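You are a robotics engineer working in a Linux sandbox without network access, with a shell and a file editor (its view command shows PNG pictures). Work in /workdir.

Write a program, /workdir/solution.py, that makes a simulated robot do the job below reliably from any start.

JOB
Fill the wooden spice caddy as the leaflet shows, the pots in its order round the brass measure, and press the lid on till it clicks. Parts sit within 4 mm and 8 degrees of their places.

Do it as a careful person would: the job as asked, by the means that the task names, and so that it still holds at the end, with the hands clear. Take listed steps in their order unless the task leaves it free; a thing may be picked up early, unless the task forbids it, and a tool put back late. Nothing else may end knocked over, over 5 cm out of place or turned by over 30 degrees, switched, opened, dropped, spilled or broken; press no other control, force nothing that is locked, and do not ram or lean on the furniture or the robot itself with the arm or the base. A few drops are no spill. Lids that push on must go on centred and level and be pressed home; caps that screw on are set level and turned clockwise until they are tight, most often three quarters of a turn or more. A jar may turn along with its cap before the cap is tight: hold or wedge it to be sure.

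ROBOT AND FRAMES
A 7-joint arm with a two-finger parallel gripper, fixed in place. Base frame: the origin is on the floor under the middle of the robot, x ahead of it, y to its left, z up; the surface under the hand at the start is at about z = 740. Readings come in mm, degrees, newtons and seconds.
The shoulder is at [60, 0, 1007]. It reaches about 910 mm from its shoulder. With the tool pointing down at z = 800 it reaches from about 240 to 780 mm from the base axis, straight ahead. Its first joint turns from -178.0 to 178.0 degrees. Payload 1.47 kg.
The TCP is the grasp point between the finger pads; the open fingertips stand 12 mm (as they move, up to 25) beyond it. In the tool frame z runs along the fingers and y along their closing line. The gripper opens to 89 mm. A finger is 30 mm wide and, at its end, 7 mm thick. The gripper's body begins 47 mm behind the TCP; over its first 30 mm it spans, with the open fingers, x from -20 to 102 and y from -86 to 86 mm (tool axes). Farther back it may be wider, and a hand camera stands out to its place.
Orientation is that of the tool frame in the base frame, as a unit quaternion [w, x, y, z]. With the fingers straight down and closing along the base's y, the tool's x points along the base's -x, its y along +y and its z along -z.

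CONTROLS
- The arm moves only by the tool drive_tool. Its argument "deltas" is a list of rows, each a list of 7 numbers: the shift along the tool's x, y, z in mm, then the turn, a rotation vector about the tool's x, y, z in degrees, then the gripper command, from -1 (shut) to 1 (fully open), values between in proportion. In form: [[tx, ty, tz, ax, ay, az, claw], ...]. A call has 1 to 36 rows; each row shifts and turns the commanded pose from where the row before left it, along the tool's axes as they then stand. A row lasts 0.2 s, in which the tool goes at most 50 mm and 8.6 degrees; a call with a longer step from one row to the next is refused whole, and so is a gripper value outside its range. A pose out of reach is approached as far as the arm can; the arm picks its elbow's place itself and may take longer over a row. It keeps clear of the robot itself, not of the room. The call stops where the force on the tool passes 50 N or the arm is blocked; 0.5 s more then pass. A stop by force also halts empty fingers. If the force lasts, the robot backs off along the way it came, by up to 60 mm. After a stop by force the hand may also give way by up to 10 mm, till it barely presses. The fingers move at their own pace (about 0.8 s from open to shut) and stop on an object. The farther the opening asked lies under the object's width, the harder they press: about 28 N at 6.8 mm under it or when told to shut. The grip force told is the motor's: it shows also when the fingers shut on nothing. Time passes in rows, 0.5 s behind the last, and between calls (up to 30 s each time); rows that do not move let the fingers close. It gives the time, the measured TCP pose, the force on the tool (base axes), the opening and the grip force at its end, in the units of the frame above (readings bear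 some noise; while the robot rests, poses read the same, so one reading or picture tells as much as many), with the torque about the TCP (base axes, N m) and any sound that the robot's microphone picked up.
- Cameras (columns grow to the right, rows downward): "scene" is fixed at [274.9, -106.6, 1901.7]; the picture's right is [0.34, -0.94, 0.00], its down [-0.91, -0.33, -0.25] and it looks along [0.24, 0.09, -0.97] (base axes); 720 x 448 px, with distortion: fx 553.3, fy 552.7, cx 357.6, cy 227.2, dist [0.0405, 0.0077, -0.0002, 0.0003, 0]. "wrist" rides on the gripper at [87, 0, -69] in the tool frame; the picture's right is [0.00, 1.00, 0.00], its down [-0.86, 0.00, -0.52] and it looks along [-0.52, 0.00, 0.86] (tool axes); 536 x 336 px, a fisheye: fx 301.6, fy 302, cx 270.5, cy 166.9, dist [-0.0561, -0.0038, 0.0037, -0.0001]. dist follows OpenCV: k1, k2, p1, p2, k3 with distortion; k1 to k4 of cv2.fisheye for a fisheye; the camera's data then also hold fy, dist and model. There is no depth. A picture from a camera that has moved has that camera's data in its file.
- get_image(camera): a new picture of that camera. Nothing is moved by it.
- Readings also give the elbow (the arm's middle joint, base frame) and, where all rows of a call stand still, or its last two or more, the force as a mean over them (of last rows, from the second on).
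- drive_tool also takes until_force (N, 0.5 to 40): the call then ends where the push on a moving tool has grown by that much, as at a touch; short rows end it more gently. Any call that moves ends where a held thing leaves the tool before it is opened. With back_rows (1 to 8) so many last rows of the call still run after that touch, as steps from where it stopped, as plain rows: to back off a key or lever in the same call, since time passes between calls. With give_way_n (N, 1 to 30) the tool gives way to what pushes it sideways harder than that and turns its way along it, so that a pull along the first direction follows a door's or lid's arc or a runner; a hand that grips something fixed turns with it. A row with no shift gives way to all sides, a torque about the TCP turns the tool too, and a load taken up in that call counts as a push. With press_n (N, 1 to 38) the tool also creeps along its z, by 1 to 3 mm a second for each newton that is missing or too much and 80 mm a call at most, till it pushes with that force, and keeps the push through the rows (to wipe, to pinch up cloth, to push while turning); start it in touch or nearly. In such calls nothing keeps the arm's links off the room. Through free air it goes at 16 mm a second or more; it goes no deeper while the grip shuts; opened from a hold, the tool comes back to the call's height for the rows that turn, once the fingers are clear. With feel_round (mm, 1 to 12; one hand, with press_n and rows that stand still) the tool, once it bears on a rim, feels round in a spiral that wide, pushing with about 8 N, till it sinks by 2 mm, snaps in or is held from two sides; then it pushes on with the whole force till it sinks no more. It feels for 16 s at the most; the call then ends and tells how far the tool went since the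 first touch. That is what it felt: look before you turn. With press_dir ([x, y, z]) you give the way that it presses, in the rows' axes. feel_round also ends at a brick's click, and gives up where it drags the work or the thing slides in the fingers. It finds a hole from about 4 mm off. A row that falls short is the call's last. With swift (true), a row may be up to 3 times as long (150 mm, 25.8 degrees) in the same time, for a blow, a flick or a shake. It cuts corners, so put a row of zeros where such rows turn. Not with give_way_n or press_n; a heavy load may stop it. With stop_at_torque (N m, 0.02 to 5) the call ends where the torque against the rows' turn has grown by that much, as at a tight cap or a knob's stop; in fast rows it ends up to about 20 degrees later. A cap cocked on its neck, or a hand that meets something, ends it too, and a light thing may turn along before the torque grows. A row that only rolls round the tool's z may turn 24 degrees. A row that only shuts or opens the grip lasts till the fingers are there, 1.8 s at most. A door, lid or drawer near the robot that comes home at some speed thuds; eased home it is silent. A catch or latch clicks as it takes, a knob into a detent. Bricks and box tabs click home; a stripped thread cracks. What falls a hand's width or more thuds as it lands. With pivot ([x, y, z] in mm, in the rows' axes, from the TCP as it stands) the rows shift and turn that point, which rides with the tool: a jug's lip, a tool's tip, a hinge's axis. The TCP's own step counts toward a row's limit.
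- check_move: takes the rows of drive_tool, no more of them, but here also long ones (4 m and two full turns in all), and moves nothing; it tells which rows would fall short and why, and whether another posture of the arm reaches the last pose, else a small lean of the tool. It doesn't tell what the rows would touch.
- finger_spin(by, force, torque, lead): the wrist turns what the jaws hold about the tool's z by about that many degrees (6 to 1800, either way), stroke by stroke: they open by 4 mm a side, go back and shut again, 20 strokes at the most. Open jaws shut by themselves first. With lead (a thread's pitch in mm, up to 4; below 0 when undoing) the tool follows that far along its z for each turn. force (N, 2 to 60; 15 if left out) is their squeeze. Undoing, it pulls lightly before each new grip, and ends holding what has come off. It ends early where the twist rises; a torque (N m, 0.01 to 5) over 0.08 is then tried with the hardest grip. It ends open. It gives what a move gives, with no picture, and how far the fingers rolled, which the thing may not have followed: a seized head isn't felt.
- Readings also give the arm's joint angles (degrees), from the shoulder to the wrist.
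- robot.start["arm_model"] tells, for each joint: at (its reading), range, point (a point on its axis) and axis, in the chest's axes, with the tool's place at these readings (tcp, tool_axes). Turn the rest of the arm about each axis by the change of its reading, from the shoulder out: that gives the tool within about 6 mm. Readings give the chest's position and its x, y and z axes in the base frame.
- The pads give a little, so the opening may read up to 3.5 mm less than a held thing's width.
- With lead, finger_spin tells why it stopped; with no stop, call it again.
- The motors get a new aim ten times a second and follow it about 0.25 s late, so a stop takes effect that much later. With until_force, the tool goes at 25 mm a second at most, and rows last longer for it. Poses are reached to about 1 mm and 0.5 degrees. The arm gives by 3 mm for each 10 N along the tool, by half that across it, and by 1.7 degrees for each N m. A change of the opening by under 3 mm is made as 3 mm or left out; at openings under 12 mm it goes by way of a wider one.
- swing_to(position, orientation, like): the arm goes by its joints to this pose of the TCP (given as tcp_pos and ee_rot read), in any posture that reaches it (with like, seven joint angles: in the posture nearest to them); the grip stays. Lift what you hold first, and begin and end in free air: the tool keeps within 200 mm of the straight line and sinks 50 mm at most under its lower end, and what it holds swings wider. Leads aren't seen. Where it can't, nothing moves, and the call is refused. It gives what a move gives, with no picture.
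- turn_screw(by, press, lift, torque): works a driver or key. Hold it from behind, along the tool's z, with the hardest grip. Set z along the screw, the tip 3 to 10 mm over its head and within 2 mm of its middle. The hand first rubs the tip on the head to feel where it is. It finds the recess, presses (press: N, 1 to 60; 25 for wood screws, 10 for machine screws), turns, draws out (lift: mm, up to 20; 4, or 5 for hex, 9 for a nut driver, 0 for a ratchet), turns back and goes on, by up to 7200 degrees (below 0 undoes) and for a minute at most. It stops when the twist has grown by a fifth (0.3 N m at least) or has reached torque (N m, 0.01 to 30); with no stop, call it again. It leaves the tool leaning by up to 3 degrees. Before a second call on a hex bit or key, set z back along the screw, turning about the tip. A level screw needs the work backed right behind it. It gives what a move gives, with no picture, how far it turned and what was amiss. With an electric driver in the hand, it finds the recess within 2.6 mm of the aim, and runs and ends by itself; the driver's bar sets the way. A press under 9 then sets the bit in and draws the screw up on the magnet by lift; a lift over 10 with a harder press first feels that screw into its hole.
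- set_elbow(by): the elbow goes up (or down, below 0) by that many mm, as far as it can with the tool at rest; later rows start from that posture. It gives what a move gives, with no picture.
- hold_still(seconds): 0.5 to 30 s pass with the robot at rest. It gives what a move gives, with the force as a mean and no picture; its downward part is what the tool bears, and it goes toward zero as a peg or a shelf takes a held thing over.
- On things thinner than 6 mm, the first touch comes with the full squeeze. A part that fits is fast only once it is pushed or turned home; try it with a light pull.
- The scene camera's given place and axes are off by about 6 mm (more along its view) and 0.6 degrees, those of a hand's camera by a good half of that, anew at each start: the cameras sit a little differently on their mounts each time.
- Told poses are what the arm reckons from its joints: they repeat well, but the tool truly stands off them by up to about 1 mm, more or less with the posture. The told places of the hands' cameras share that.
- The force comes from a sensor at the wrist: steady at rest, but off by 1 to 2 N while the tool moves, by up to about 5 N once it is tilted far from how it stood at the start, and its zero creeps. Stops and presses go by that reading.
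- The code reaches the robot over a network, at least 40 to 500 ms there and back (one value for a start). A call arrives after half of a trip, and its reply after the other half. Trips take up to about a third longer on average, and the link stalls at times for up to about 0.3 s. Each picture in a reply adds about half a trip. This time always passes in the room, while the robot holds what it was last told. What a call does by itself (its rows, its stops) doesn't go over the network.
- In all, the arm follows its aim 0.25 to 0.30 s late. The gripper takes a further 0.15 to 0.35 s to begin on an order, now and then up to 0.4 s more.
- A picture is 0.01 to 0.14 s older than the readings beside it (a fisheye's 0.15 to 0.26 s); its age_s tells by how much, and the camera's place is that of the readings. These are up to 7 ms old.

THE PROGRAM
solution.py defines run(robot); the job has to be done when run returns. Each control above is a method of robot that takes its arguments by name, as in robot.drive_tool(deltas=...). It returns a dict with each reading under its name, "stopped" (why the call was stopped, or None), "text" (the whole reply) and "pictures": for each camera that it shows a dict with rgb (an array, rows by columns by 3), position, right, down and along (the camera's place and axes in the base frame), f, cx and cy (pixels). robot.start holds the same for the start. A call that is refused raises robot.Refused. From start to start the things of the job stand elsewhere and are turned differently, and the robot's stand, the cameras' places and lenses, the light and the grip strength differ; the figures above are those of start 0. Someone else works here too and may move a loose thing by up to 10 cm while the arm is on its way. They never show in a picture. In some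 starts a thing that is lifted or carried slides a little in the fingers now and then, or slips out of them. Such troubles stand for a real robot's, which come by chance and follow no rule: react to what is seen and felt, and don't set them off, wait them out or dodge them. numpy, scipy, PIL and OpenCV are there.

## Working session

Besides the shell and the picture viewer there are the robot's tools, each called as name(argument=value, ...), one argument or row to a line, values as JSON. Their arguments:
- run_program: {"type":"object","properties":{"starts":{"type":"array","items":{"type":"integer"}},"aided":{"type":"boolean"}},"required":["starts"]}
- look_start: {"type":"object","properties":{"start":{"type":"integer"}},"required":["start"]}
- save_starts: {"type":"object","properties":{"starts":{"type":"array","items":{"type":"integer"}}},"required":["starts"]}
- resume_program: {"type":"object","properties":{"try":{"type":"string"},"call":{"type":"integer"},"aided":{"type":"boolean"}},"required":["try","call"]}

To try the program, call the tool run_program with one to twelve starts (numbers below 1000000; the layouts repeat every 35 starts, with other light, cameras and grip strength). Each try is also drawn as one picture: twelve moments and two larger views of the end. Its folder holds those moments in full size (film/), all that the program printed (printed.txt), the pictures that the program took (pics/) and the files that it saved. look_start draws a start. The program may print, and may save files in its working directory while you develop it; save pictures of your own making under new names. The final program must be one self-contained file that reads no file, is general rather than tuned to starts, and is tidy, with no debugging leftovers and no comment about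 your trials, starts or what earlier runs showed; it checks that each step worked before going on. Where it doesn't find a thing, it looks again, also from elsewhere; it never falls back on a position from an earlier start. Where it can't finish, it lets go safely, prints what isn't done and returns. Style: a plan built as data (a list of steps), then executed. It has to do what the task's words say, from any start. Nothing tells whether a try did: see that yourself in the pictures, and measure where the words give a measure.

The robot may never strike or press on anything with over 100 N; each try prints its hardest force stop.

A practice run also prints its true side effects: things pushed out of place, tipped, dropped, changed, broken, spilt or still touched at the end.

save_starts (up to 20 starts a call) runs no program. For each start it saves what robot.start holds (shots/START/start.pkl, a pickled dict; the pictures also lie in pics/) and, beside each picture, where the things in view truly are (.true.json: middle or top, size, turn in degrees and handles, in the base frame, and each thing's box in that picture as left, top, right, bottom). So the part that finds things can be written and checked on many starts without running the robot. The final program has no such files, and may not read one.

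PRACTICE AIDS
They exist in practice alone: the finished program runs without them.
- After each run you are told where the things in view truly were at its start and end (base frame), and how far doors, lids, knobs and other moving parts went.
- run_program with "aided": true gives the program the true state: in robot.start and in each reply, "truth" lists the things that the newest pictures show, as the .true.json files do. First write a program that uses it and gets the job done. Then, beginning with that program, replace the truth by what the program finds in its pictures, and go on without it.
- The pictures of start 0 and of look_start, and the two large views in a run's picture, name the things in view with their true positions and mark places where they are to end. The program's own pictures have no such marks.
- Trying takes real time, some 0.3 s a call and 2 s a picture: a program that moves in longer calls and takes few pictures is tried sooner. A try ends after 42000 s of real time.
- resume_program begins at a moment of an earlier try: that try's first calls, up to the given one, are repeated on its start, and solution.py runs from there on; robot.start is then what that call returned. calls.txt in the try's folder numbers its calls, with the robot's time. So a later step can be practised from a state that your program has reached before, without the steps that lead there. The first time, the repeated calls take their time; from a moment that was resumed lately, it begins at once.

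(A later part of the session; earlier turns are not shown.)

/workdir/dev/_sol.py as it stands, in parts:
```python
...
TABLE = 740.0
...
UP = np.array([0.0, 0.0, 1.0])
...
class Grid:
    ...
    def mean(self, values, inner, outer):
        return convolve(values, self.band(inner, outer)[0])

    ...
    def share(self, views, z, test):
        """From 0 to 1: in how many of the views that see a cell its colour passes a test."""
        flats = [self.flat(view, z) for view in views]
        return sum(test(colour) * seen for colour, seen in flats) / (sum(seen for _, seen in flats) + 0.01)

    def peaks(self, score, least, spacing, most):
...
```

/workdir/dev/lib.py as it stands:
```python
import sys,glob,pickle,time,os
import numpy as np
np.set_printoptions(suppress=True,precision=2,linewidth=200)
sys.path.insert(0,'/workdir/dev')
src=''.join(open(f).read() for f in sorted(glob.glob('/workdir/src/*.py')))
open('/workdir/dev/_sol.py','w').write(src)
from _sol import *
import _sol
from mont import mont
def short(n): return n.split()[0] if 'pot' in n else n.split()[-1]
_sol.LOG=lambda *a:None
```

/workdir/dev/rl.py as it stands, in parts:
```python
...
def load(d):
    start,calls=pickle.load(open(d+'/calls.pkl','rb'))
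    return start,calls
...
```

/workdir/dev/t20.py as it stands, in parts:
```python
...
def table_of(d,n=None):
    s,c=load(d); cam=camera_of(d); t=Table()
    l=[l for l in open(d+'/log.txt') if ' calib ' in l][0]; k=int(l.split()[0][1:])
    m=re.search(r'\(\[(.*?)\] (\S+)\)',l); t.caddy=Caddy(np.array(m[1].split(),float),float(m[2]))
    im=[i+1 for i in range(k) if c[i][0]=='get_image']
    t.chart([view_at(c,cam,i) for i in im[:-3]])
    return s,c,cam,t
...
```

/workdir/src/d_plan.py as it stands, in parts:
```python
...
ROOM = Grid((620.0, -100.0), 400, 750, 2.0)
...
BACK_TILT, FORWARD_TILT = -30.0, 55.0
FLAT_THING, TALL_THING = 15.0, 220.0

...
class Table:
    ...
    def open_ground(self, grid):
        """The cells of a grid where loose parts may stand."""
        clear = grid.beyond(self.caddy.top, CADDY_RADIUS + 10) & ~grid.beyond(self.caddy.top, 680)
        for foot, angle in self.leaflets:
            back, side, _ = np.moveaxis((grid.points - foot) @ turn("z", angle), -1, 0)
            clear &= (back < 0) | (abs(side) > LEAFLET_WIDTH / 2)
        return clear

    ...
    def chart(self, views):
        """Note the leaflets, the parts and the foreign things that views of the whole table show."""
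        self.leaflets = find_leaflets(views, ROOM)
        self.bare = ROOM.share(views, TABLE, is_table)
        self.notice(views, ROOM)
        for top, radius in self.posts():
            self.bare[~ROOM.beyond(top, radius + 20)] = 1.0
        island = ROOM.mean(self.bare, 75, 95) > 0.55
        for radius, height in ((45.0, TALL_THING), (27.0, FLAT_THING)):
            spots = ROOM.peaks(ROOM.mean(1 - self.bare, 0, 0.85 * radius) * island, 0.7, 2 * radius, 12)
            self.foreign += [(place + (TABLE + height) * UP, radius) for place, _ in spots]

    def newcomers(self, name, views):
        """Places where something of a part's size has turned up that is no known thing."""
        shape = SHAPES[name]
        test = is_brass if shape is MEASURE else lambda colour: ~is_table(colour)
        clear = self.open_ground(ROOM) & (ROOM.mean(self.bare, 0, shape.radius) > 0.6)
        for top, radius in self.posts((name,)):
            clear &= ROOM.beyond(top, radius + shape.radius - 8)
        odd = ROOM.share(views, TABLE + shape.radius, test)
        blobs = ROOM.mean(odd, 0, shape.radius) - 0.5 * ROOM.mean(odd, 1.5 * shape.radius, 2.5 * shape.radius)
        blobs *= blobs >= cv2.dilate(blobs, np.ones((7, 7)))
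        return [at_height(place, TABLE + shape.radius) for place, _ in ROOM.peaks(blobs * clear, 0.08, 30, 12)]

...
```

```bash
cd /workdir; cat src/e_job.py
```

```text
# ---------------------------------------------------------------- doing the job

@dataclass(frozen=True)
class Hold:
    """A part in the fingers: its width, its top in the tool frame, and the tool's tilt for setting it down."""
    name: str
    width: float
    top: np.ndarray
    tilt: float

    def pose(self, top, yaw):
        """The tool's pose in which the part has its top at a place."""
        return Pose(top - Pose(top, yaw, self.tilt).axes @ self.top, yaw, self.tilt)


class Job:
    def __init__(self, robot):
        self.arm, self.camera, self.table = Arm(robot), Camera(), Table()
        self.hold = None

    # ------------------------------------------------------------ getting about

    def glide(self, goal, speed=48):
        """Move to a pose, by a way nearer the robot if the straight one grazes a leaflet."""
        points = hand_points(FULL_OPENING)[::5]

        def room(pose):
            body = pose.place + points @ pose.axes.T
            if self.hold:
                top, shape = pose.place + pose.axes @ self.hold.top, SHAPES[self.hold.name]
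                body = np.concatenate([body, cylinder(top, shape.radius, top[2] - shape.height)])
            return min(clearance(body, [], self.table.leaflets), pose.slack + 10)

        start = self.arm.pose
        rooms = [room(start.toward(goal, share)) for share in np.linspace(0, 1, 15)]
        if min(rooms) < min(15, rooms[0], rooms[-1]) - 1:
            for pose in (start, goal):
                self.arm.move(pose.shifted([np.clip(420 - pose.place[0], -100, 0), 0, 0]), speed)
        self.arm.move(goal, speed)

    def unwind(self):
        """Rise into free air, and there bring the arm to its easiest posture."""
        side = bearing(self.arm.place)
        ready = Pose(at_height(SHOULDER + 520 * heading(side), TABLE + 290), side, 10.0)
        LOG('unwind', self.arm.state['joint angles'], self.arm.pose)
        with suppress(OutOfReach):
            self.glide(replace(self.arm.pose, place=ready.place))
        self.arm.swing(ready)

    def go(self, goal, speed=48):
        try:
            self.glide(goal, speed)
        except OutOfReach:
            self.unwind()
            self.glide(goal, speed)

    def travel(self, goal):
        """Bring the open hand to a pose, staying above the things on the table."""
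        arm = self.arm
        if arm.pose.place[2] < TABLE + 110:
            with suppress(OutOfReach):
                arm.move(arm.pose.at_height(TABLE + 120), 20)
        if arm.opening < FULL_OPENING:
            arm.grip(FULL_OPENING)
        if arm.awkward:
            self.unwind()
        self.go(goal)

    # ------------------------------------------------------------ looking

    def look(self, pose=None):
        if pose is not None:
            self.travel(pose)
        return View(self.arm.call("get_image", camera="wrist")["pictures"]["wrist"], self.camera, self.arm.width)

    def look_over(self, place, distance):
        """Two views down on a place, from side by side."""
        return [self.look(overview(place + shift, distance)) for shift in ((-60, 60, 0), (-60, -60, 0))]

    def look_round(self, side):
        """Views of the table to both sides of a line ahead."""
        return [self.look(overview((x, side + y), 460))
                for x, y in ((680, 290), (420, 230), (380, -50), (580, -230))]

    def survey(self):
        """Find the caddy, calibrate the camera on it, and find everything else."""
        table = self.table
        self.arm.swing(overview((620, 0), 520))
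        views = [self.look()]
        rough = find_caddy(views, ROOM)
        for place in ((500, -300), (500, 300), (420, 0)):
            if rough is None:
                views.append(self.look(overview(place, 460)))
                rough = find_caddy(views, ROOM)
        if rough is None:
            raise Setback("the caddy was not found")
        views += self.look_round(rough.top[1])
        near = [self.look(viewpoint(rough.top, distance, bearing(rough.top) + yaw, tilt))
                for distance, yaw, tilt in ((330, 0, 25), (180, -80, 0), (190, 0, 15), (220, 80, 0))]
        caddy, mount, support = calibrate(near + views[-2:], rough)
        LOG('calib', caddy, mount, support)
        if support < 0.7:
            raise Setback("the caddy's holes could not be measured")
        table.caddy, self.camera.mount = caddy, mount
        table.chart([View(view.lens, self.camera, FULL_OPENING) for view in views + near[:1]])
        LOG('loose', table.loose, table.leaflets)

    def check_caddy(self, view):
        """Update the caddy's place from a near view; tells whether it is still about there."""
        caddy, support = fit_caddy(view, self.table.caddy, self.table.seated)
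        LOG('caddy', caddy.top - self.table.caddy.top, caddy.angle - self.table.caddy.angle, support)
        if support > 0.5:
            self.table.caddy = caddy
        return support > 0.5

    def follow_caddy(self):
        """Find the caddy again after it has been moved."""
        table = self.table
        old = table.caddy
        rough = find_caddy(self.look_over(old.top, 380), Grid(old.top, 300, 300, 2.0), old.angle, table.seated)
        if rough is not None:
            table.caddy = Caddy(at_height(rough.top, old.top[2]), rough.angle)
            if self.check_caddy(self.look(viewpoint(rough.top, 220, bearing(rough.top), 10))):
                return
        table.caddy = old
        raise Setback("the caddy was not found again")

    def sits(self, name, views):
        """Whether a part is in its seat, by the views given or else by further ones."""
        seat = self.table.caddy.seat(name)
        for view in chain(views, map(self.look, self.table.side_views(seat))):
            top, support = fit_standing(view, SHAPES[name].rim, seat)
            LOG('after', name, top - seat, support)
            if support > 0.45 and apart(top, seat) < 3.5 and not wrong_spice(name, view, top):
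                return True
        return False

    def identify(self, name, views, grid):
        """How a part rests, if the views and a closer look show it; an upright one is noted."""
        table, shape = self.table, SHAPES[name]
        if shape is LID:
            return Rest(table.loose[name], 0, 0) if name in table.notice(views, grid) else None
        places = [table.loose.pop(name) - shape.height / 2 * UP] if name in table.notice(views, grid) else []
        places += [place for place in table.newcomers(name, views) if all(apart(place, p) > 12 for p in places)]
        for rest, score in sorted((find_rest(views, shape, place, 14) for place in places), key=lambda fit: -fit[1]):
            if score > 0.3:
                near = [self.look(pose) for pose in table.side_views(rest.middle)]
                rest, score = find_rest(near, shape, rest.middle, 4)
                LOG('found', name, rest, score)
                if score > 0.33 and (rest.lean or name in table.notice(near, Grid(rest.middle, 40, 40, 1.0))):
                    return rest
        return None

    def search(self, name):
        """Find a part where it was last seen, or else anywhere, and stand it up if it has fallen."""
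        table = self.table
        for _ in range(6):
            place = table.last_seen.get(name, table.caddy.top)
            views = self.look_over(place, 330)
            rest = (self.identify(name, views, Grid(place, 250, 250, 2.0))
                    or self.identify(name, views + self.look_round(table.caddy.top[1]), ROOM))
            if rest is None:
                raise Setback(f"{title(name)} was not found")
            if not rest.lean:
                return
            self.right(name, rest)
        raise Setback(f"{title(name)} could not be stood up")

    # ------------------------------------------------------------ handling

    @property
    def gripping(self):
        return abs(self.arm.width - self.hold.width) < 3

    def close_on(self, name, pose, width):
        """Lower the fingers round a part from above it, and grip it."""
        arm = self.arm
        arm.opening = width + 2 * PICK_PLAY
        arm.move(pose.shifted(45 * UP))
        if arm.feel_way(-45, 6):
            self.table.blocked.append(pose)
            raise Setback(f"the fingers met something on the way to {title(name)}")
        arm.grip(0.0)
        if abs(arm.width - width) >= 3:
            arm.grip(width + 2 * PICK_PLAY)
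            raise Setback(f"the fingers missed {title(name)}")

    def pick(self, name, grasp):
        """Take a loose part, after a near look at it and its neighbours."""
        shape, table = SHAPES[name], self.table
        expected, width = table.loose[name], 2 * shape.grip_radius
        view = self.look(grasp.pose(shape, expected, grasp.pick_yaw).shifted(LOOK_RISE * UP))
        half = MOVED_AT_MOST + shape.radius
        seen = name in table.notice([view], Grid(expected, half, half, 2.0 if shape is LID else 1.0))
        top, support = fit_standing(view, shape, table.loose[name])
        LOG('spot', name, seen, expected, top, support)
        if support < (0.45 if seen else 0.55):
            table.forget(name, expected)
            raise Setback(f"{title(name)} is not where it was seen")
        table.loose[name] = top
        pose = grasp.pose(shape, top, grasp.pick_yaw)
        if apart(top, expected) > 12 or table.strain(pose, width + 2 * PICK_PLAY, (name,)) == np.inf:
            raise Setback(f"{title(name)} stands differently than planned for")
        self.close_on(name, pose, width)
        view = self.look()
        top, support = fit_standing(view, shape, top)
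        LOG('gripped', name, self.arm.width, top, support)
        table.forget(name, top)
        if support < 0.42 or wrong_spice(name, view, top):
            self.arm.grip(width + 2 * PICK_PLAY)
            raise Setback(f"what the fingers hold does not look like {title(name)}")
        self.hold = Hold(name, width, (top - view.tcp) @ view.tool_axes, grasp.tilt)

    def carry(self, top, yaw):
        """Lift the held part over all others and bring it above a place."""
        hover = self.hold.pose(at_height(top, CARRY_HEIGHT + SHAPES[self.hold.name].height), yaw)
        if self.arm.pose.place[2] < hover.place[2] - 3:
            self.arm.move(self.arm.pose.at_height(hover.place[2]), 20)
        self.go(hover, 35)

    def check_hold(self):
        """Measure how the part sits in the fingers now; returns the view, with the part masked out."""
        hold, shape, view = self.hold, SHAPES[self.hold.name], self.look()
        expected, lean = view.tcp + view.tool_axes @ hold.top, hold.tilt - self.arm.pose.tilt
        top, lean, support = fit_held(view, shape, expected, -lean)
        LOG('held', hold.name, (top - expected) @ view.tool_axes, lean, support)
        if support < 0.4 or not self.gripping:
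            raise Setback(f"{title(hold.name)} has slipped")
        tilt = self.arm.pose.tilt - lean
        if np.linalg.norm(top - expected) > 2 or abs(tilt - hold.tilt) > 1.5:
            self.hold = replace(hold, top=(top - view.tcp) @ view.tool_axes, tilt=tilt)
        view.hide(cylinder(top, shape.grip_radius + 1, top[2] - (30 if shape is LID else shape.height)))
        return view

    def release(self):
        arm = self.arm
        arm.grip(self.hold.width + 2 * PLACE_PLAY)
        self.hold = None
        arm.move(arm.pose.shifted(LOOK_RISE * UP), 20)
        arm.grip(FULL_OPENING)

    def put_down(self, top, yaw):
        """Set the held part on the table."""
        name, arm = self.hold.name, self.arm
        self.carry(top, yaw)
        down = self.hold.pose(top, yaw)
        arm.feel_way(down.place[2] - arm.pose.place[2] - 10, 4)
        LOG('down', name, arm.place - down.place)
        if arm.place[2] > down.place[2] + 20 or not self.gripping:
            raise Setback(f"{title(name)} did not come down on the table")
        self.table.loose[name] = top
        self.release()

    def put_aside(self):
        hold, options = self.hold, []
        for spot, offset in product(self.table.free_spots(hold.name, self.arm.place), (0, -45, 45)):
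            pose = hold.pose(spot, bearing(spot) + offset)
            options.append((self.table.strain(pose, hold.width + 2 * PLACE_PLAY, (hold.name,)), spot, pose.yaw))
        self.put_down(*cheapest(options)[1:])

    def shift(self, name, away=0.0):
        """Stand a loose part on a free spot within easy reach, after any neighbour that is in the way."""
        table = self.table
        goals = table.free_spots(name, table.loose[name], away)[:4]
        for goal in goals:
            grasp = table.plan_grasp(name, goal, 65)
            if grasp is not None:
                LOG('shift', name, goal, grasp)
                self.pick(name, grasp)
                self.put_down(goal, grasp.place_yaw)
                return
        for other in sorted(table.loose, key=lambda other: apart(table.loose[other], table.loose[name]))[1:5]:
            if not away and any(table.plan_grasp(name, goal, 65, (other,)) for goal in goals):
                self.shift(other, 100.0)
                return
        raise Setback(f"{title(name)} can't be reached")

    def right(self, name, rest):
        """Turn a fallen part a quarter toward upright, or lay it where that can be done."""
        self.table.forget(name, rest.middle)
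        move = self.table.plan_righting(name, rest)
        LOG('right', name, rest, move)
        self.travel(move.pick.at_height(TABLE + 120))
        self.close_on(name, move.pick, move.width)
        self.hold = Hold(name, move.width, (move.spot - move.down.place) @ move.down.axes, move.down.tilt)
        self.put_down(move.spot, move.down.yaw)
        self.table.forget(name, move.spot)

    def take(self, name):
        """Pick a part up so that it can be seated; returns the yaw for seating it."""
        table = self.table
        for most_tilt in (20, 30, 30, 30):
            grasp = table.plan_grasp(name, table.caddy.seat(name), most_tilt)
            LOG('grasp', name, grasp)
            if grasp is not None:
                self.pick(name, grasp)
                return grasp.place_yaw
            self.shift(name)
        raise Setback(f"no grasp takes {title(name)} to its place")

    def insert(self, yaw):
        """Lower the held part into its seat, giving way to the chamfer; tells whether it is home."""
        name, arm = self.hold.name, self.arm
        overlap = SHAPES[name].overlap
        home = self.hold.pose(self.table.caddy.seat(name), yaw)

        def gap():
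            return arm.place[2] - home.place[2]

        arm.move(home.shifted((overlap + 8) * UP), 15)
        arm.feel_way(-overlap - 12, 4)
        LOG('insert', name, arm.place - home.place)
        for _ in range(2):
            if gap() > 1.8 and self.gripping:
                arm.press(8, give_way_n=1.0)
                LOG('eased', arm.place - home.place)
        return self.gripping and (gap() < 2.5 or name == "lid" and self.clicked)

    @property
    def clicked(self):
        return any(word in sound for sound in self.arm.sounds for word in ("snap", "click"))

    # ------------------------------------------------------------ the steps

    def seat(self, name):
        """Put a part in its place in or on the caddy."""
        table = self.table
        for missing in [other for other in table.last_seen if other not in (*table.loose, *table.seated)]:
            if apart(table.last_seen[missing], table.caddy.seat(missing)) < 40 and self.sits(missing, []):
                table.seated.append(missing)
            else:
                self.search(missing)
        if name in table.seated:
            return
        if name not in table.loose:
            self.search(name)
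        yaw = self.take(name)
        self.arm.sounds.clear()
        for _ in range(3):
            self.carry(table.caddy.seat(name), yaw)
            if not self.check_caddy(self.check_hold()):
                self.put_aside()
                self.follow_caddy()
                raise Setback("the caddy has been moved")
            if self.insert(yaw):
                break
        else:
            raise Setback(f"{title(name)} does not go home")
        table.forget(name, table.caddy.seat(name))
        self.release()
        if not self.sits(name, [self.look()]):
            raise Setback(f"{title(name)} is not in its place")
        table.seated.append(name)

    def check_filling(self):
        """See that the measure and all pots are still in their places, and put back any that is not."""
        table = self.table
        views = [self.look(viewpoint(table.caddy.top, 260, bearing(table.caddy.top), 12))]
        if not self.check_caddy(views[0]):
            self.follow_caddy()
        for name in FILLING:
            if name in table.seated and not self.sits(name, views):
                table.seated.remove(name)
            self.seat(name)

    def press_lid(self):
        """Press on the knob with the shut fingertips till the lid clicks; one that sits askew is set anew."""
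        arm, table = self.arm, self.table
        self.seat("lid")
        home = Pose(table.caddy.seat("lid") + fingertip(0.0) * UP, arm.pose.yaw)
        self.travel(home.shifted(45 * UP))
        arm.grip(0.0)
        arm.move(home.shifted(15 * UP))
        arm.feel_way(-22, 4)
        for force in (20, 30, 38):
            arm.press(force, give_way_n=3.0)
            LOG('press', force, arm.place - home.place, arm.state['wrist_force'])
            if self.clicked:
                break
        gap = arm.place[2] - home.place[2]
        arm.move(home.shifted(60 * UP), 20)
        if not self.clicked:
            table.seated.remove("lid")
            table.loose["lid"] = table.caddy.seat("lid") + max(gap, 0) * UP
            raise Setback("the lid did not click home")

    def withdraw(self):
        self.travel(overview(self.table.caddy.top - (80, 0, 0), 380))

    # ------------------------------------------------------------ after a setback

    def recover(self):
        """Empty the hand, noting where a part that has left it may be."""
        if self.hold is None:
            return
        name = self.hold.name
        if self.gripping:
            self.put_aside()
            self.table.forget(name, self.table.loose[name])
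        else:
            self.table.forget(name, self.arm.place)
            self.hold = None
            self.arm.call("hold_still", seconds=2.0)

    def give_up(self):
        """Let go of anything held once it rests on something, and lift the hand clear."""
        arm = self.arm
        with suppress(Setback):
            self.recover()
        with suppress(Setback):
            if self.hold:
                arm.feel_way(TABLE + 25 - arm.place[2], 4)
                self.release()
            self.travel(arm.pose.at_height(max(arm.place[2], TABLE + 160)))


# ---------------------------------------------------------------- the plan

PLAN = [
    ("find the caddy and its parts", Job.survey, ()),
    *[(f"seat {title(name)}", Job.seat, (name,))
      for name in ("measure", "beige", "black", "green", "white", "brown", "red", "yellow")],
    ("check the filling", Job.check_filling, ()),
    ("set the lid on", Job.seat, ("lid",)),
    ("press the lid till it clicks", Job.press_lid, ()),
    ("take the hand away", Job.withdraw, ()),
]
ATTEMPTS = 6


def run(robot):
    job = Job(robot)
    for index, (words, action, arguments) in enumerate(PLAN):
        for _ in range(ATTEMPTS):
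            try:
                job.recover()
                action(job, *arguments)
                break
            except Setback as setback:
                print(f"{words}: {setback}")
                LOG('SETBACK', words, setback)
        else:
            job.give_up()
            print("Not done:", "; ".join(step[0] for step in PLAN[index:]))
            return
    print("The caddy is filled and its lid has clicked home.")
```

```bash
cd /workdir; cat dev/t20.py; cat dev/build.py; cat dev/rep.py; ls runs; ls dev
```

```text
from rl import *
import re
def table_of(d,n=None):
    s,c=load(d); cam=camera_of(d); t=Table()
    l=[l for l in open(d+'/log.txt') if ' calib ' in l][0]; k=int(l.split()[0][1:])
    m=re.search(r'\(\[(.*?)\] (\S+)\)',l); t.caddy=Caddy(np.array(m[1].split(),float),float(m[2]))
    im=[i+1 for i in range(k) if c[i][0]=='get_image']
    t.chart([view_at(c,cam,i) for i in im[:-3]])
    return s,c,cam,t
if __name__=='__main__':
  ims=[]
  for d in sorted(glob.glob('../runs/017*')):
    s,c,cam,t=table_of(d)
    print(d[8:],len(t.loose),len(t.leaflets),[(int(p[0]),int(p[1]),int(r)) for p,r in t.foreign])
    im=cv2.cvtColor((t.bare*255).astype(np.uint8),cv2.COLOR_GRAY2BGR)
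    for p,r in t.posts(): cv2.circle(im,tuple(int(x) for x in ROOM.cell(p)[::-1]),int(r/2),(0,0,255) if p[2]>900 else (0,160,0),2)
    ims.append(cv2.resize(im[::-1,::-1],None,fx=0.7,fy=0.7,interpolation=cv2.INTER_AREA))
    if d.endswith('29'):
        t.forget('beige',t.loose['beige']); t.loose.pop('measure'); t.seated.append('measure')
        V=[view_at(c,cam,n) for n in (45,47)]
        for p in t.newcomers('beige',V): print('  cand',p,find_rest(V,POT,p,14))
  cv2.imwrite('../viz/a.png',mont(ims[:9],3))
import sys,glob,re
src=''.join(open(f).read() for f in sorted(glob.glob('/workdir/src/*.py')))
if 'dev' in sys.argv: src+=open('/workdir/dev/hook.py').read()
else: src=''.join(l for l in src.splitlines(True) if not l.strip().startswith('LOG('))
open('/workdir/solution.py','w').write(src)
import sys,glob,re
# short report of a run's logs
for d in sorted(glob.glob('/workdir/runs/'+sys.argv[1]+'*'),key=lambda d:int(d.split('start')[1])):
    L=open(d+'/log.txt').read().splitlines(); print('==',d.split('/')[-1],L[-1].split()[0])
    for l in L:
        w=l.split(); nums=[float(x) for x in re.findall(r'-?\d+\.\d*',l)]
        k=w[1] if len(w)>1 and l.startswith('#') else 'other'
        show=k in('STOP','SETBACK','REFUSED','CRASH','other','found','shift','felt','fallen','right')
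        if k=='HEARD' and w[2]!='snap': show=True
        if k=='held' and (max(map(abs,nums[:4]))>1.5 or nums[-1]<0.5): show=True
        if k=='caddy' and (max(map(abs,nums[:4]))>1.2 or nums[-1]<0.6): show=True
        if k=='after' and (max(map(abs,nums[:2]))>2 or nums[-1]<0.55): show=True
        if k=='spot' and (w[3]=='False' or nums[-1]<0.55): show=True
        if k=='gripped' and nums[-1]<0.5: show=True
        if k=='calib' and nums[-1]<0.85: show=True
        if k=='eased' and nums[2]>2: show=True
        if k=='down' and abs(nums[2])>2.5: show=True
        if k=='press' and (w[2]!='20' or nums[2]>2): show=True
        if show: print('  ',re.sub(r'\s+',' ',l)[:170])
    print('   eased',sum(' eased ' in l for l in L),'of',sum(' insert ' in l for l in L),'snap',[l.split()[0] for l in L if 'HEARD snap' in l])
002_start1
004_start0
005_start30
006_start30
007_start1
007_start10
007_start11
007_start15
007_start16
007_start19
007_start21
007_start25
007_start3
007_start31
007_start7
007_start9
008_start0
009_start0
010_start0
011_start0
012_start0
013_start12
013_start2
013_start4
013_start5
013_start6
013_start8
014_start1
014_start15
014_start16
014_start2
014_start22
014_start8
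015_start22
016_start22
016_start57
017_start13
017_start15
017_start18
017_start20
017_start21
017_start22
017_start27
017_start29
017_start3
017_start7
_sol.py
base.py
build.py
colours.pkl
cs.py
ds.py
e1.py
e2.py
exp.py
fs.py
geo.py
hook.py
lib.py
m2.py
mont.py
off30.npy
pv.py
rep.py
rl.py
summ.py
t1.py
t10.py
t11.py
t12.py
t13.py
t14.py
t15.py
t16.py
t17.py
t18.py
t19.py
t2.py
t20.py
t3.py
t4.py
t5.py
t6.py
t7.py
t8.py
t9.py
x5.py
x6.py
```

```bash
cd /workdir; cat dev/rl.py; cat dev/t11.py; cat dev/exp.py; ls shots/0; python3 -c "
import json,glob
f=sorted(glob.glob('shots/0/pics/*scene*.true.json'))[0]
d=json.load(open(f))
print(json.dumps(d)[:3000])"
```

```text
from lib import *
def load(d):
    start,calls=pickle.load(open(d+'/calls.pkl','rb'))
    return start,calls
def truth_of(start,calls,upto=None):
    T={}
    for r in [start]+[c[2] for c in calls[:upto]]:
        for t in r.get('truth',[]) or []:
            if 'docker' not in t['name']: T[short(t['name'])]=t
    return T
def mount_of(d):
    import re
    for l in open(d+('/log.txt' if os.path.exists(d+'/log.txt') else '/printed.txt')):
        if ' calib ' in l:
            m=re.findall(r'\[([^\]]*)\]',l)[-1]; return np.array([float(x) for x in m.split()])
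def camera_of(d):
    start,calls=load(d); cam=Camera()
    first=[c for c in calls if c[0]=='get_image'][0]
    View(first[2]['pictures']['wrist'],cam,89); cam.mount=mount_of(d); return cam
def view_at(calls,cam,n):
    "n is the 1-based call number of a get_image"
    assert calls[n-1][0]=='get_image',calls[n-1][0]
    w=[c[2]['gripper_width'] for c in calls[:n] if 'gripper_width' in c[2]][-1]
    return View(calls[n-1][2]['pictures']['wrist'],cam,w)
def draw(view,outlines,scale=4,box=None,cols=((0,255,0),(0,0,255),(255,0,0),(0,255,255))):
    im=cv2.resize(view.lens['rgb'][...,::-1].copy(),None,fx=scale,fy=scale,interpolation=cv2.INTER_CUBIC)
    allp=[]
    for o,c in zip(outlines,cols*5):
        px=(view.pixels(o[:,0] if o.ndim==3 else o)+0.5)*scale-0.5; allp.append(px)
        for p in px: cv2.circle(im,(int(round(p[0])),int(round(p[1]))),1,c,-1)
    if box:
        m=np.concatenate(allp).mean(0).astype(int); im=cv2.copyMakeBorder(im,box,box,box,box,0); im=im[m[1]:m[1]+2*box,m[0]:m[0]+2*box]
    return im
from lib import *
import json
LF={}
for d in glob.glob('/workdir/runs/007_*'):
    for l in pickle.load(open(d+'/explore.pkl','rb')):
        for t in l['truth']:
            if t['name']=='spice caddy leaflet': LF[int(d.split('start')[1])]=t
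LF[22]={'centre':[930,-146],'yaw':-90}
def layout(s):
    T={}
    for c in('scene','wrist'):
        for t in json.load(open(f'/workdir/shots/{s}/pics/000_{c}.true.json'))['things']:
            T[short(t['name'])]=t
            if t['name']=='spice caddy leaflet': LF[s]=t
    j=Table()
    j.caddy=Caddy(np.r_[T['caddy']['centre'][:2],774.],180+(T['caddy']['yaw']+90+25.7)%(360/7)-25.7)
    j.loose={n:np.r_[T[n]['centre'][:2],T[n]['foot_top_z'][1]] for n in SHAPES}
    j.leaflets=[(np.array([LF[s]['centre'][0]-96.5,LF[s]['centre'][1],740]),LF[s]['yaw']+90)] if s in LF else [(np.array([max(787,j.caddy.top[0]+129),j.caddy.top[1]-20,740]),0)]
    j.bare=((ROOM.points[...,0]>290)&(ROOM.points[...,1]<330)).astype(float)
    return j
class Dry(Job):
    def __init__(s,t): s.table=t; s.o=[]
    def pick(s,name,g): s.o.append('%s(%d,%d)'%(name,g.tilt,g.pick_yaw-bearing(s.table.loose[name]))) if g.tilt>10 else 0; s.n=name; del s.table.loose[name]
    def put_down(s,top,yaw): s.table.loose[s.n]=top; s.o.append('>')
if __name__=='__main__':
  for s in map(int,sys.argv[1:]) if sys.argv[1:] else range(35):
    j=layout(s); t0=time.time(); d=Dry(j)
    for n in('measure','beige','black','green','white','brown','red','yellow','lid'):
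        try: d.take(n)
        except Setback as e: d.o.append('FAIL '+str(e)); j.loose.pop(n,0)
        j.seated.append(n)
    print(s,'' if s in LF else '?',*d.o,round(time.time()-t0,1))
import sys,glob
src=''.join(open(f).read() for f in sorted(glob.glob('/workdir/src/*.py')))+open(sys.argv[1]).read()+open('/workdir/dev/hook.py').read()
open('/workdir/solution.py','w').write(src)
pics
start.pkl
{"time_s": 0.0, "things": [{"name": "round wooden spice caddy", "centre": [646.0, -7.0, 757.0], "size": [218.0, 218.0, 34.0], "yaw": -86.0, "tilt": 0, "foot_top_z": [740.0, 774.0], "box": [342, 143, 423, 228]}, {"name": "yellow turmeric pot", "centre": [786.0, 342.0, 761.0], "size": [46.0, 46.0, 42.0], "yaw": 13.0, "tilt": 0, "foot_top_z": [740.0, 782.0], "box": [236, 70, 260, 98]}, {"name": "red chilli pot", "centre": [347.0, 250.0, 761.0], "size": [46.0, 46.0, 42.0], "yaw": -86.0, "tilt": 0, "foot_top_z": [740.0, 782.0], "box": [190, 266, 217, 292]}, {"name": "white salt pot", "centre": [724.0, 170.0, 761.0], "size": [46.0, 46.0, 42.0], "yaw": -53.0, "tilt": 0, "foot_top_z": [740.0, 782.0], "box": [297, 120, 319, 136]}, {"name": "green fennel pot", "centre": [692.0, 329.0, 761.0], "size": [46.0, 46.0, 42.0], "yaw": -34.0, "tilt": 0, "foot_top_z": [740.0, 782.0], "box": [224, 109, 248, 136]}, {"name": "black mustard pot", "centre": [587.0, 157.0, 761.0], "size": [46.0, 46.0, 42.0], "yaw": 62.0, "tilt": 0, "foot_top_z": [740.0, 782.0]}, {"name": "beige coriander pot", "centre": [455.0, 273.0, 761.0], "size": [46.0, 46.0, 42.0], "yaw": 22.0, "tilt": 0, "foot_top_z": [740.0, 782.0], "box": [202, 214, 229, 240]}, {"name": "brown cumin pot", "centre": [594.0, 326.0, 761.0], "size": [46.0, 46.0, 42.0], "yaw": -131.0, "tilt": 0, "foot_top_z": [740.0, 782.0], "box": [207, 148, 232, 174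]}, {"name": "brass measure", "centre": [459.0, -11.0, 760.0], "size": [32.0, 32.0, 40.0], "yaw": -170.0, "tilt": 0, "foot_top_z": [740.0, 780.0], "box": [336, 275, 350, 282]}, {"name": "wooden window lid", "centre": [588.0, -334.0, 777.0], "size": [217.0, 217.0, 74.0], "yaw": -59.0, "tilt": 0, "foot_top_z": [740.0, 814.0], "box": [456, 215, 569, 323]}]}
```

```bash
cd /workdir; python3 - <<'E'
import re
p='src/d_plan.py'; s=open(p).read()
old=s[s.index("        island = ROOM.mean(self.bare, 75, 95) > 0.55"):s.index("    def newcomers")]
new='''        seen = ROOM.share(views, TABLE, lambda colour: 1.0) * self.open_ground(ROOM)
        island = (ROOM.mean(seen, 0, 75) > 0.9) & (ROOM.mean(self.bare, 75, 95) > 0.55)
        for radius, cover, height in ((45.0, 0.88, TALL_THING), (27.0, 0.7, FLAT_THING)):
            spots = ROOM.peaks(ROOM.mean(1 - self.bare, 0, radius) * island, cover, 2 * radius, 12)
            self.foreign += [(place + (TABLE + height) * UP, radius) for place, _ in spots]

'''
open(p,'w').write(s.replace(old,new))
E
cd dev; cat lib.py | head -30; python3 t20.py
```

```text
import sys,glob,pickle,time,os
import numpy as np
np.set_printoptions(suppress=True,precision=2,linewidth=200)
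sys.path.insert(0,'/workdir/dev')
src=''.join(open(f).read() for f in sorted(glob.glob('/workdir/src/*.py')))
open('/workdir/dev/_sol.py','w').write(src)
from _sol import *
import _sol
from mont import mont
def short(n): return n.split()[0] if 'pot' in n else n.split()[-1]
_sol.LOG=lambda *a:None
017_start13 9 3 [(544, 484, 27), (728, 476, 27), (930, -294, 27), (554, 578, 27), (636, 488, 27)]
017_start15 9 3 [(544, 82, 27), (728, 70, 27), (618, 250, 27), (554, 174, 27), (636, 84, 27)]
017_start18 9 2 [(542, 484, 27), (728, 472, 27), (554, 578, 27), (636, 488, 27)]
017_start20 9 1 [(594, 430, 27), (778, 418, 27), (604, 524, 27), (686, 432, 27)]
017_start21 9 3 [(918, -696, 45), (544, 82, 27), (734, 80, 27), (904, -708, 27), (556, 176, 27), (636, 86, 27)]
017_start22 9 1 [(594, 382, 27), (778, 374, 27), (604, 476, 27), (686, 384, 27)]
017_start27 9 3 [(544, 584, 27), (728, 570, 27), (636, 576, 27)]
017_start29 9 1 [(594, 384, 27), (780, 370, 27), (606, 478, 27), (686, 388, 27), (650, 546, 27)]
  cand [730. 210. 763.] (Rest(middle=array([730., 222., 763.]), yaw=96, lean=90), np.float64(0.4014338551674138))
  cand [690. 450. 763.] (Rest(middle=array([704., 456., 763.]), yaw=222, lean=90), np.float64(0.13722793422246252))
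  cand [558. 540. 763.] (Rest(middle=array([552., 554., 763.]), yaw=330, lean=90), np.float64(0.09945124577088821))
017_start3 9 1 [(656, 574, 45), (596, 384, 27), (644, 560, 27), (780, 370, 27), (606, 478, 27), (688, 388, 27)]
017_start7 9 3 [(922, -684, 45), (546, 84, 27), (906, -700, 27), (730, 78, 27), (556, 176, 27), (638, 86, 27), (616, 244, 27)]
```

View /workdir/viz/a.png

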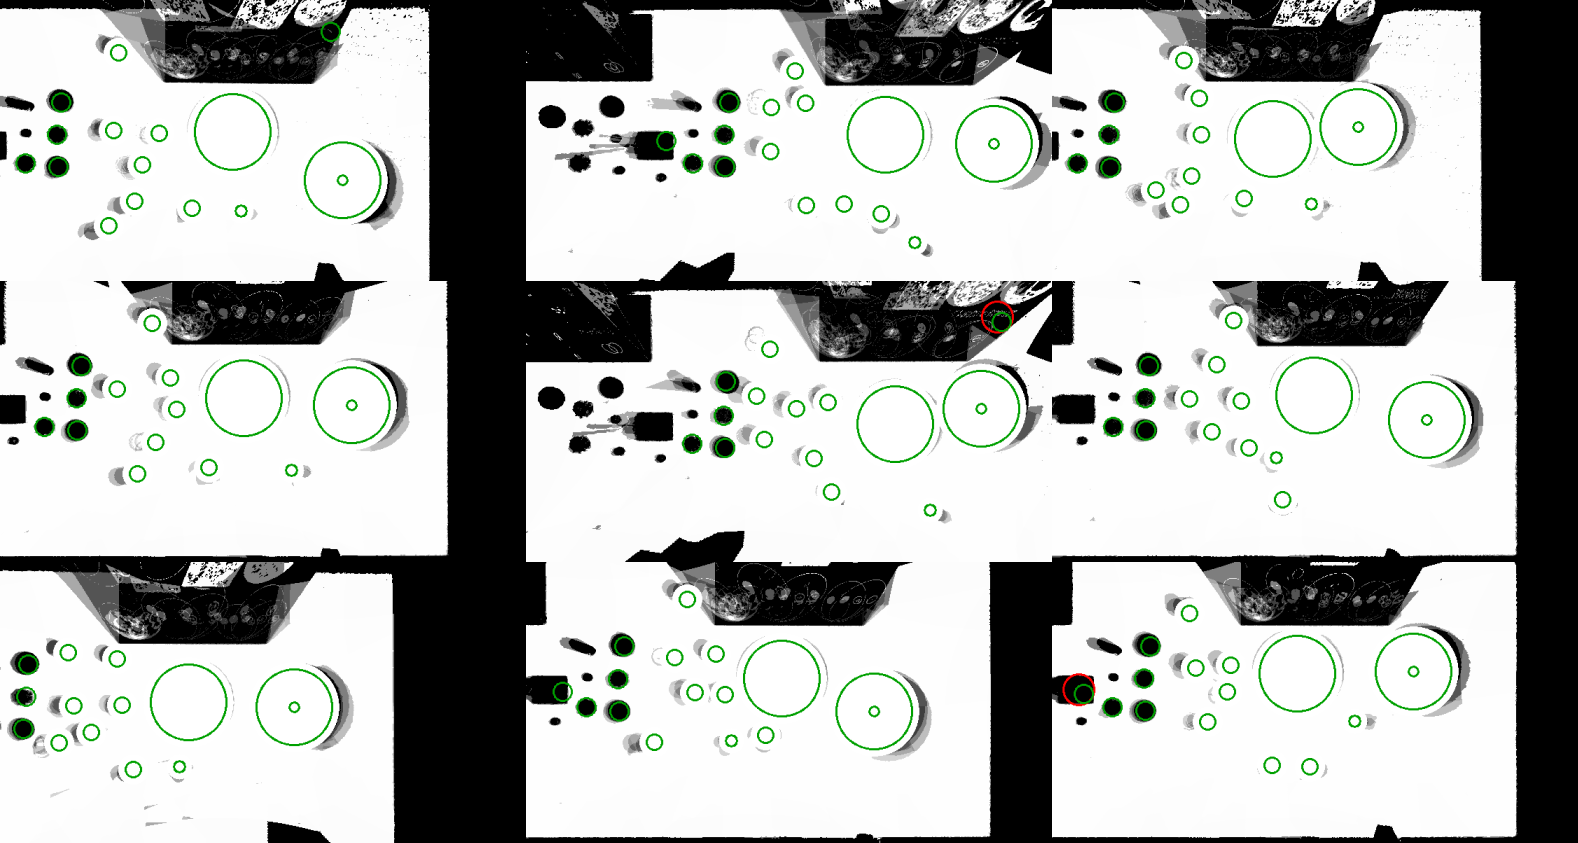

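```bash
cd /workdir; python3 - <<'E'
p='src/d_plan.py'; s=open(p).read()
old=s[s.index("        seen = ROOM.share(views, TABLE, lambda colour: 1.0)"):s.index("    def newcomers")]
new='''        island = self.open_ground(ROOM) & (ROOM.mean(self.bare, 45, 65) > 0.55)
        spots = ROOM.peaks(ROOM.mean(1 - self.bare, 0, FOREIGN_RADIUS) * island, 0.75, 2 * FOREIGN_RADIUS, 16)
        self.foreign = [(place + (TABLE + FOREIGN_HEIGHT) * UP, FOREIGN_RADIUS) for place, _ in spots]

'''
s=s.replace(old,new).replace("FLAT_THING, TALL_THING = 15.0, 220.0","FOREIGN_RADIUS, FOREIGN_HEIGHT = 30.0, 15.0")
open(p,'w').write(s)
E
cd dev; python3 t20.py; python3 - <<'E'
from t20 import *
for d in sorted(glob.glob('../runs/017*')):
    s,c,cam,t=table_of(d)
    print(d[8:],[(int(p[0]),int(p[1]),a) for p,a in t.leaflets])
E
```

```text
017_start13 9 3 [(732, 474, 30), (544, 486, 30), (940, -294, 30), (242, -282, 30), (808, -242, 30), (554, 580, 30)]
017_start15 9 3 [(254, 90, 30), (596, 262, 30), (730, 72, 30), (544, 82, 30), (802, -626, 30)]
017_start18 9 2 [(730, 474, 30), (544, 486, 30), (244, -258, 30), (814, -210, 30), (554, 580, 30)]
017_start20 9 1 [(644, 612, 30), (780, 420, 30), (594, 432, 30), (604, 524, 30)]
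017_start21 9 3 [(268, 64, 30), (596, 262, 30), (732, 76, 30), (832, -822, 30), (546, 84, 30), (926, -744, 30)]
017_start22 9 1 [(646, 562, 30), (782, 374, 30), (596, 384, 30), (604, 476, 30)]
017_start27 9 3 [(730, 574, 30), (544, 586, 30), (252, -144, 30), (816, -112, 30), (636, 588, 30)]
017_start29 9 1 [(646, 568, 30), (782, 372, 30), (596, 386, 30), (606, 478, 30)]
  cand [730. 210. 763.] (Rest(middle=array([730., 222., 763.]), yaw=96, lean=90), np.float64(0.4014338551674138))
  cand [690. 450. 763.] (Rest(middle=array([704., 456., 763.]), yaw=222, lean=90), np.float64(0.13722793422246252))
  cand [558. 540. 763.] (Rest(middle=array([552., 554., 763.]), yaw=330, lean=90), np.float64(0.09945124577088821))
017_start3 9 1 [(648, 562, 30), (782, 374, 30), (596, 386, 30), (244, -298, 30), (870, 608, 30), (604, 480, 30), (864, -312, 30), (688, 390, 30)]
017_start7 9 3 [(596, 272, 30), (854, -800, 30), (732, 76, 30), (262, 112, 30), (546, 86, 30), (816, -614, 30)]
017_start13 [(784, -30, 0.0), (1000, 524, -2.0), (1002, -564, 0.0)]
017_start15 [(776, -414, 0.0), (788, 442, 0.0), (996, 76, 0.0)]
017_start18 [(788, 2, 0.0), (998, 560, 0.0)]
017_start20 [(840, -50, 0.0)]
017_start21 [(790, -398, 0.0), (788, 442, 0.0), (998, 78, 0.0)]
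017_start22 [(834, -148, 0.0)]
017_start27 [(786, 100, 0.0), (990, -436, 0.0), (998, 520, -2.0)]
017_start29 [(840, -98, 0.0)]
017_start3 [(840, -100, 0.0)]
017_start7 [(790, 442, 0.0), (788, -402, 0.0), (998, 76, 0.0)]
```

```bash
cd /workdir; python3 - <<'E'
p='src/d_plan.py'; s=open(p).read()
old=s[s.index("        island = self.open_ground(ROOM) &"):s.index("    def newcomers")]
new='''        seen = ROOM.share(views, TABLE, lambda colour: 1.0) * self.open_ground(ROOM)
        island = (ROOM.mean(seen, 0, 75) > 0.9) & (ROOM.mean(self.bare, 75, 95) > 0.55)
        spots = ROOM.peaks(ROOM.mean(1 - self.bare, 0, FOREIGN_RADIUS) * island, 0.7, 2 * FOREIGN_RADIUS, 16)
        self.foreign = [(place + (TABLE + FOREIGN_HEIGHT) * UP, FOREIGN_RADIUS) for place, _ in spots]

'''
s=s.replace(old,new).replace("FOREIGN_RADIUS, FOREIGN_HEIGHT = 30.0, 15.0","FOREIGN_RADIUS, FOREIGN_HEIGHT = 27.0, 15.0")
open(p,'w').write(s)
E
cd dev; python3 t20.py; cat hook.py; cd ..; python3 dev/build.py dev
```

```text
017_start13 9 3 [(544, 484, 27), (728, 476, 27), (930, -294, 27), (554, 578, 27), (636, 488, 27)]
017_start15 9 3 [(544, 82, 27), (728, 70, 27), (618, 250, 27), (554, 174, 27), (636, 84, 27)]
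017_start18 9 2 [(542, 484, 27), (728, 472, 27), (554, 578, 27), (636, 488, 27)]
017_start20 9 1 [(594, 430, 27), (778, 418, 27), (604, 524, 27), (686, 432, 27)]
017_start21 9 3 [(544, 82, 27), (734, 80, 27), (904, -708, 27), (556, 176, 27), (636, 86, 27)]
017_start22 9 1 [(594, 382, 27), (778, 374, 27), (604, 476, 27), (686, 384, 27)]
017_start27 9 3 [(544, 584, 27), (728, 570, 27), (636, 576, 27)]
017_start29 9 1 [(594, 384, 27), (780, 370, 27), (606, 478, 27), (686, 388, 27), (650, 546, 27)]
  cand [730. 210. 763.] (Rest(middle=array([730., 222., 763.]), yaw=96, lean=90), np.float64(0.4014338551674138))
  cand [690. 450. 763.] (Rest(middle=array([704., 456., 763.]), yaw=222, lean=90), np.float64(0.13722793422246252))
  cand [558. 540. 763.] (Rest(middle=array([552., 554., 763.]), yaw=330, lean=90), np.float64(0.09945124577088821))
017_start3 9 1 [(596, 384, 27), (644, 560, 27), (780, 370, 27), (606, 478, 27), (688, 388, 27)]
017_start7 9 3 [(546, 84, 27), (906, -700, 27), (730, 78, 27), (556, 176, 27), (638, 86, 27), (616, 244, 27)]


import pickle as _pickle, traceback as _tb
np.set_printoptions(suppress=True, precision=2, linewidth=400, legacy='1.25')
_calls = []; _log = []
def _fmt(x):
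    if isinstance(x, (float, np.floating)): return '%.2f' % x
    if isinstance(x, (tuple, list)): return '(' + ' '.join(map(_fmt, x)) + ')'
    if isinstance(x, dict): return '{' + ' '.join(k + ':' + _fmt(v) for k, v in x.items()) + '}'
    if hasattr(x, '__dataclass_fields__'): return _fmt([getattr(x, k) for k in x.__dataclass_fields__])
    return str(x)
def LOG(*a):
    _log.append('#%d ' % len(_calls) + ' '.join(map(_fmt, a)))
class _Proxy:
    def __init__(s, r): s._r = r; s.start = r.start; s.Refused = r.Refused
    def __getattr__(s, n):
        def f(**k):
            try: r = getattr(s._r, n)(**k)
            except s._r.Refused as e:
                _calls.append((n, k, {'refused': str(e)})); LOG('REFUSED', n, e); raise
            _calls.append((n, k, r))
            if r.get('stopped') and 'changed by as much' not in r['stopped']: LOG('STOP', r['stopped'])
            if r.get('heard'): LOG('HEARD', r['heard'])
            return r
        return f
_run = run
def run(robot):
    try: _run(_Proxy(robot))
    except Exception: _tb.print_exc(file=__import__('sys').stdout); LOG('CRASH', _tb.format_exc())
    finally:
        _pickle.dump((robot.start, _calls), open('calls.pkl', 'wb')); open('log.txt', 'w').write('\n'.join(_log) + '\n')
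```

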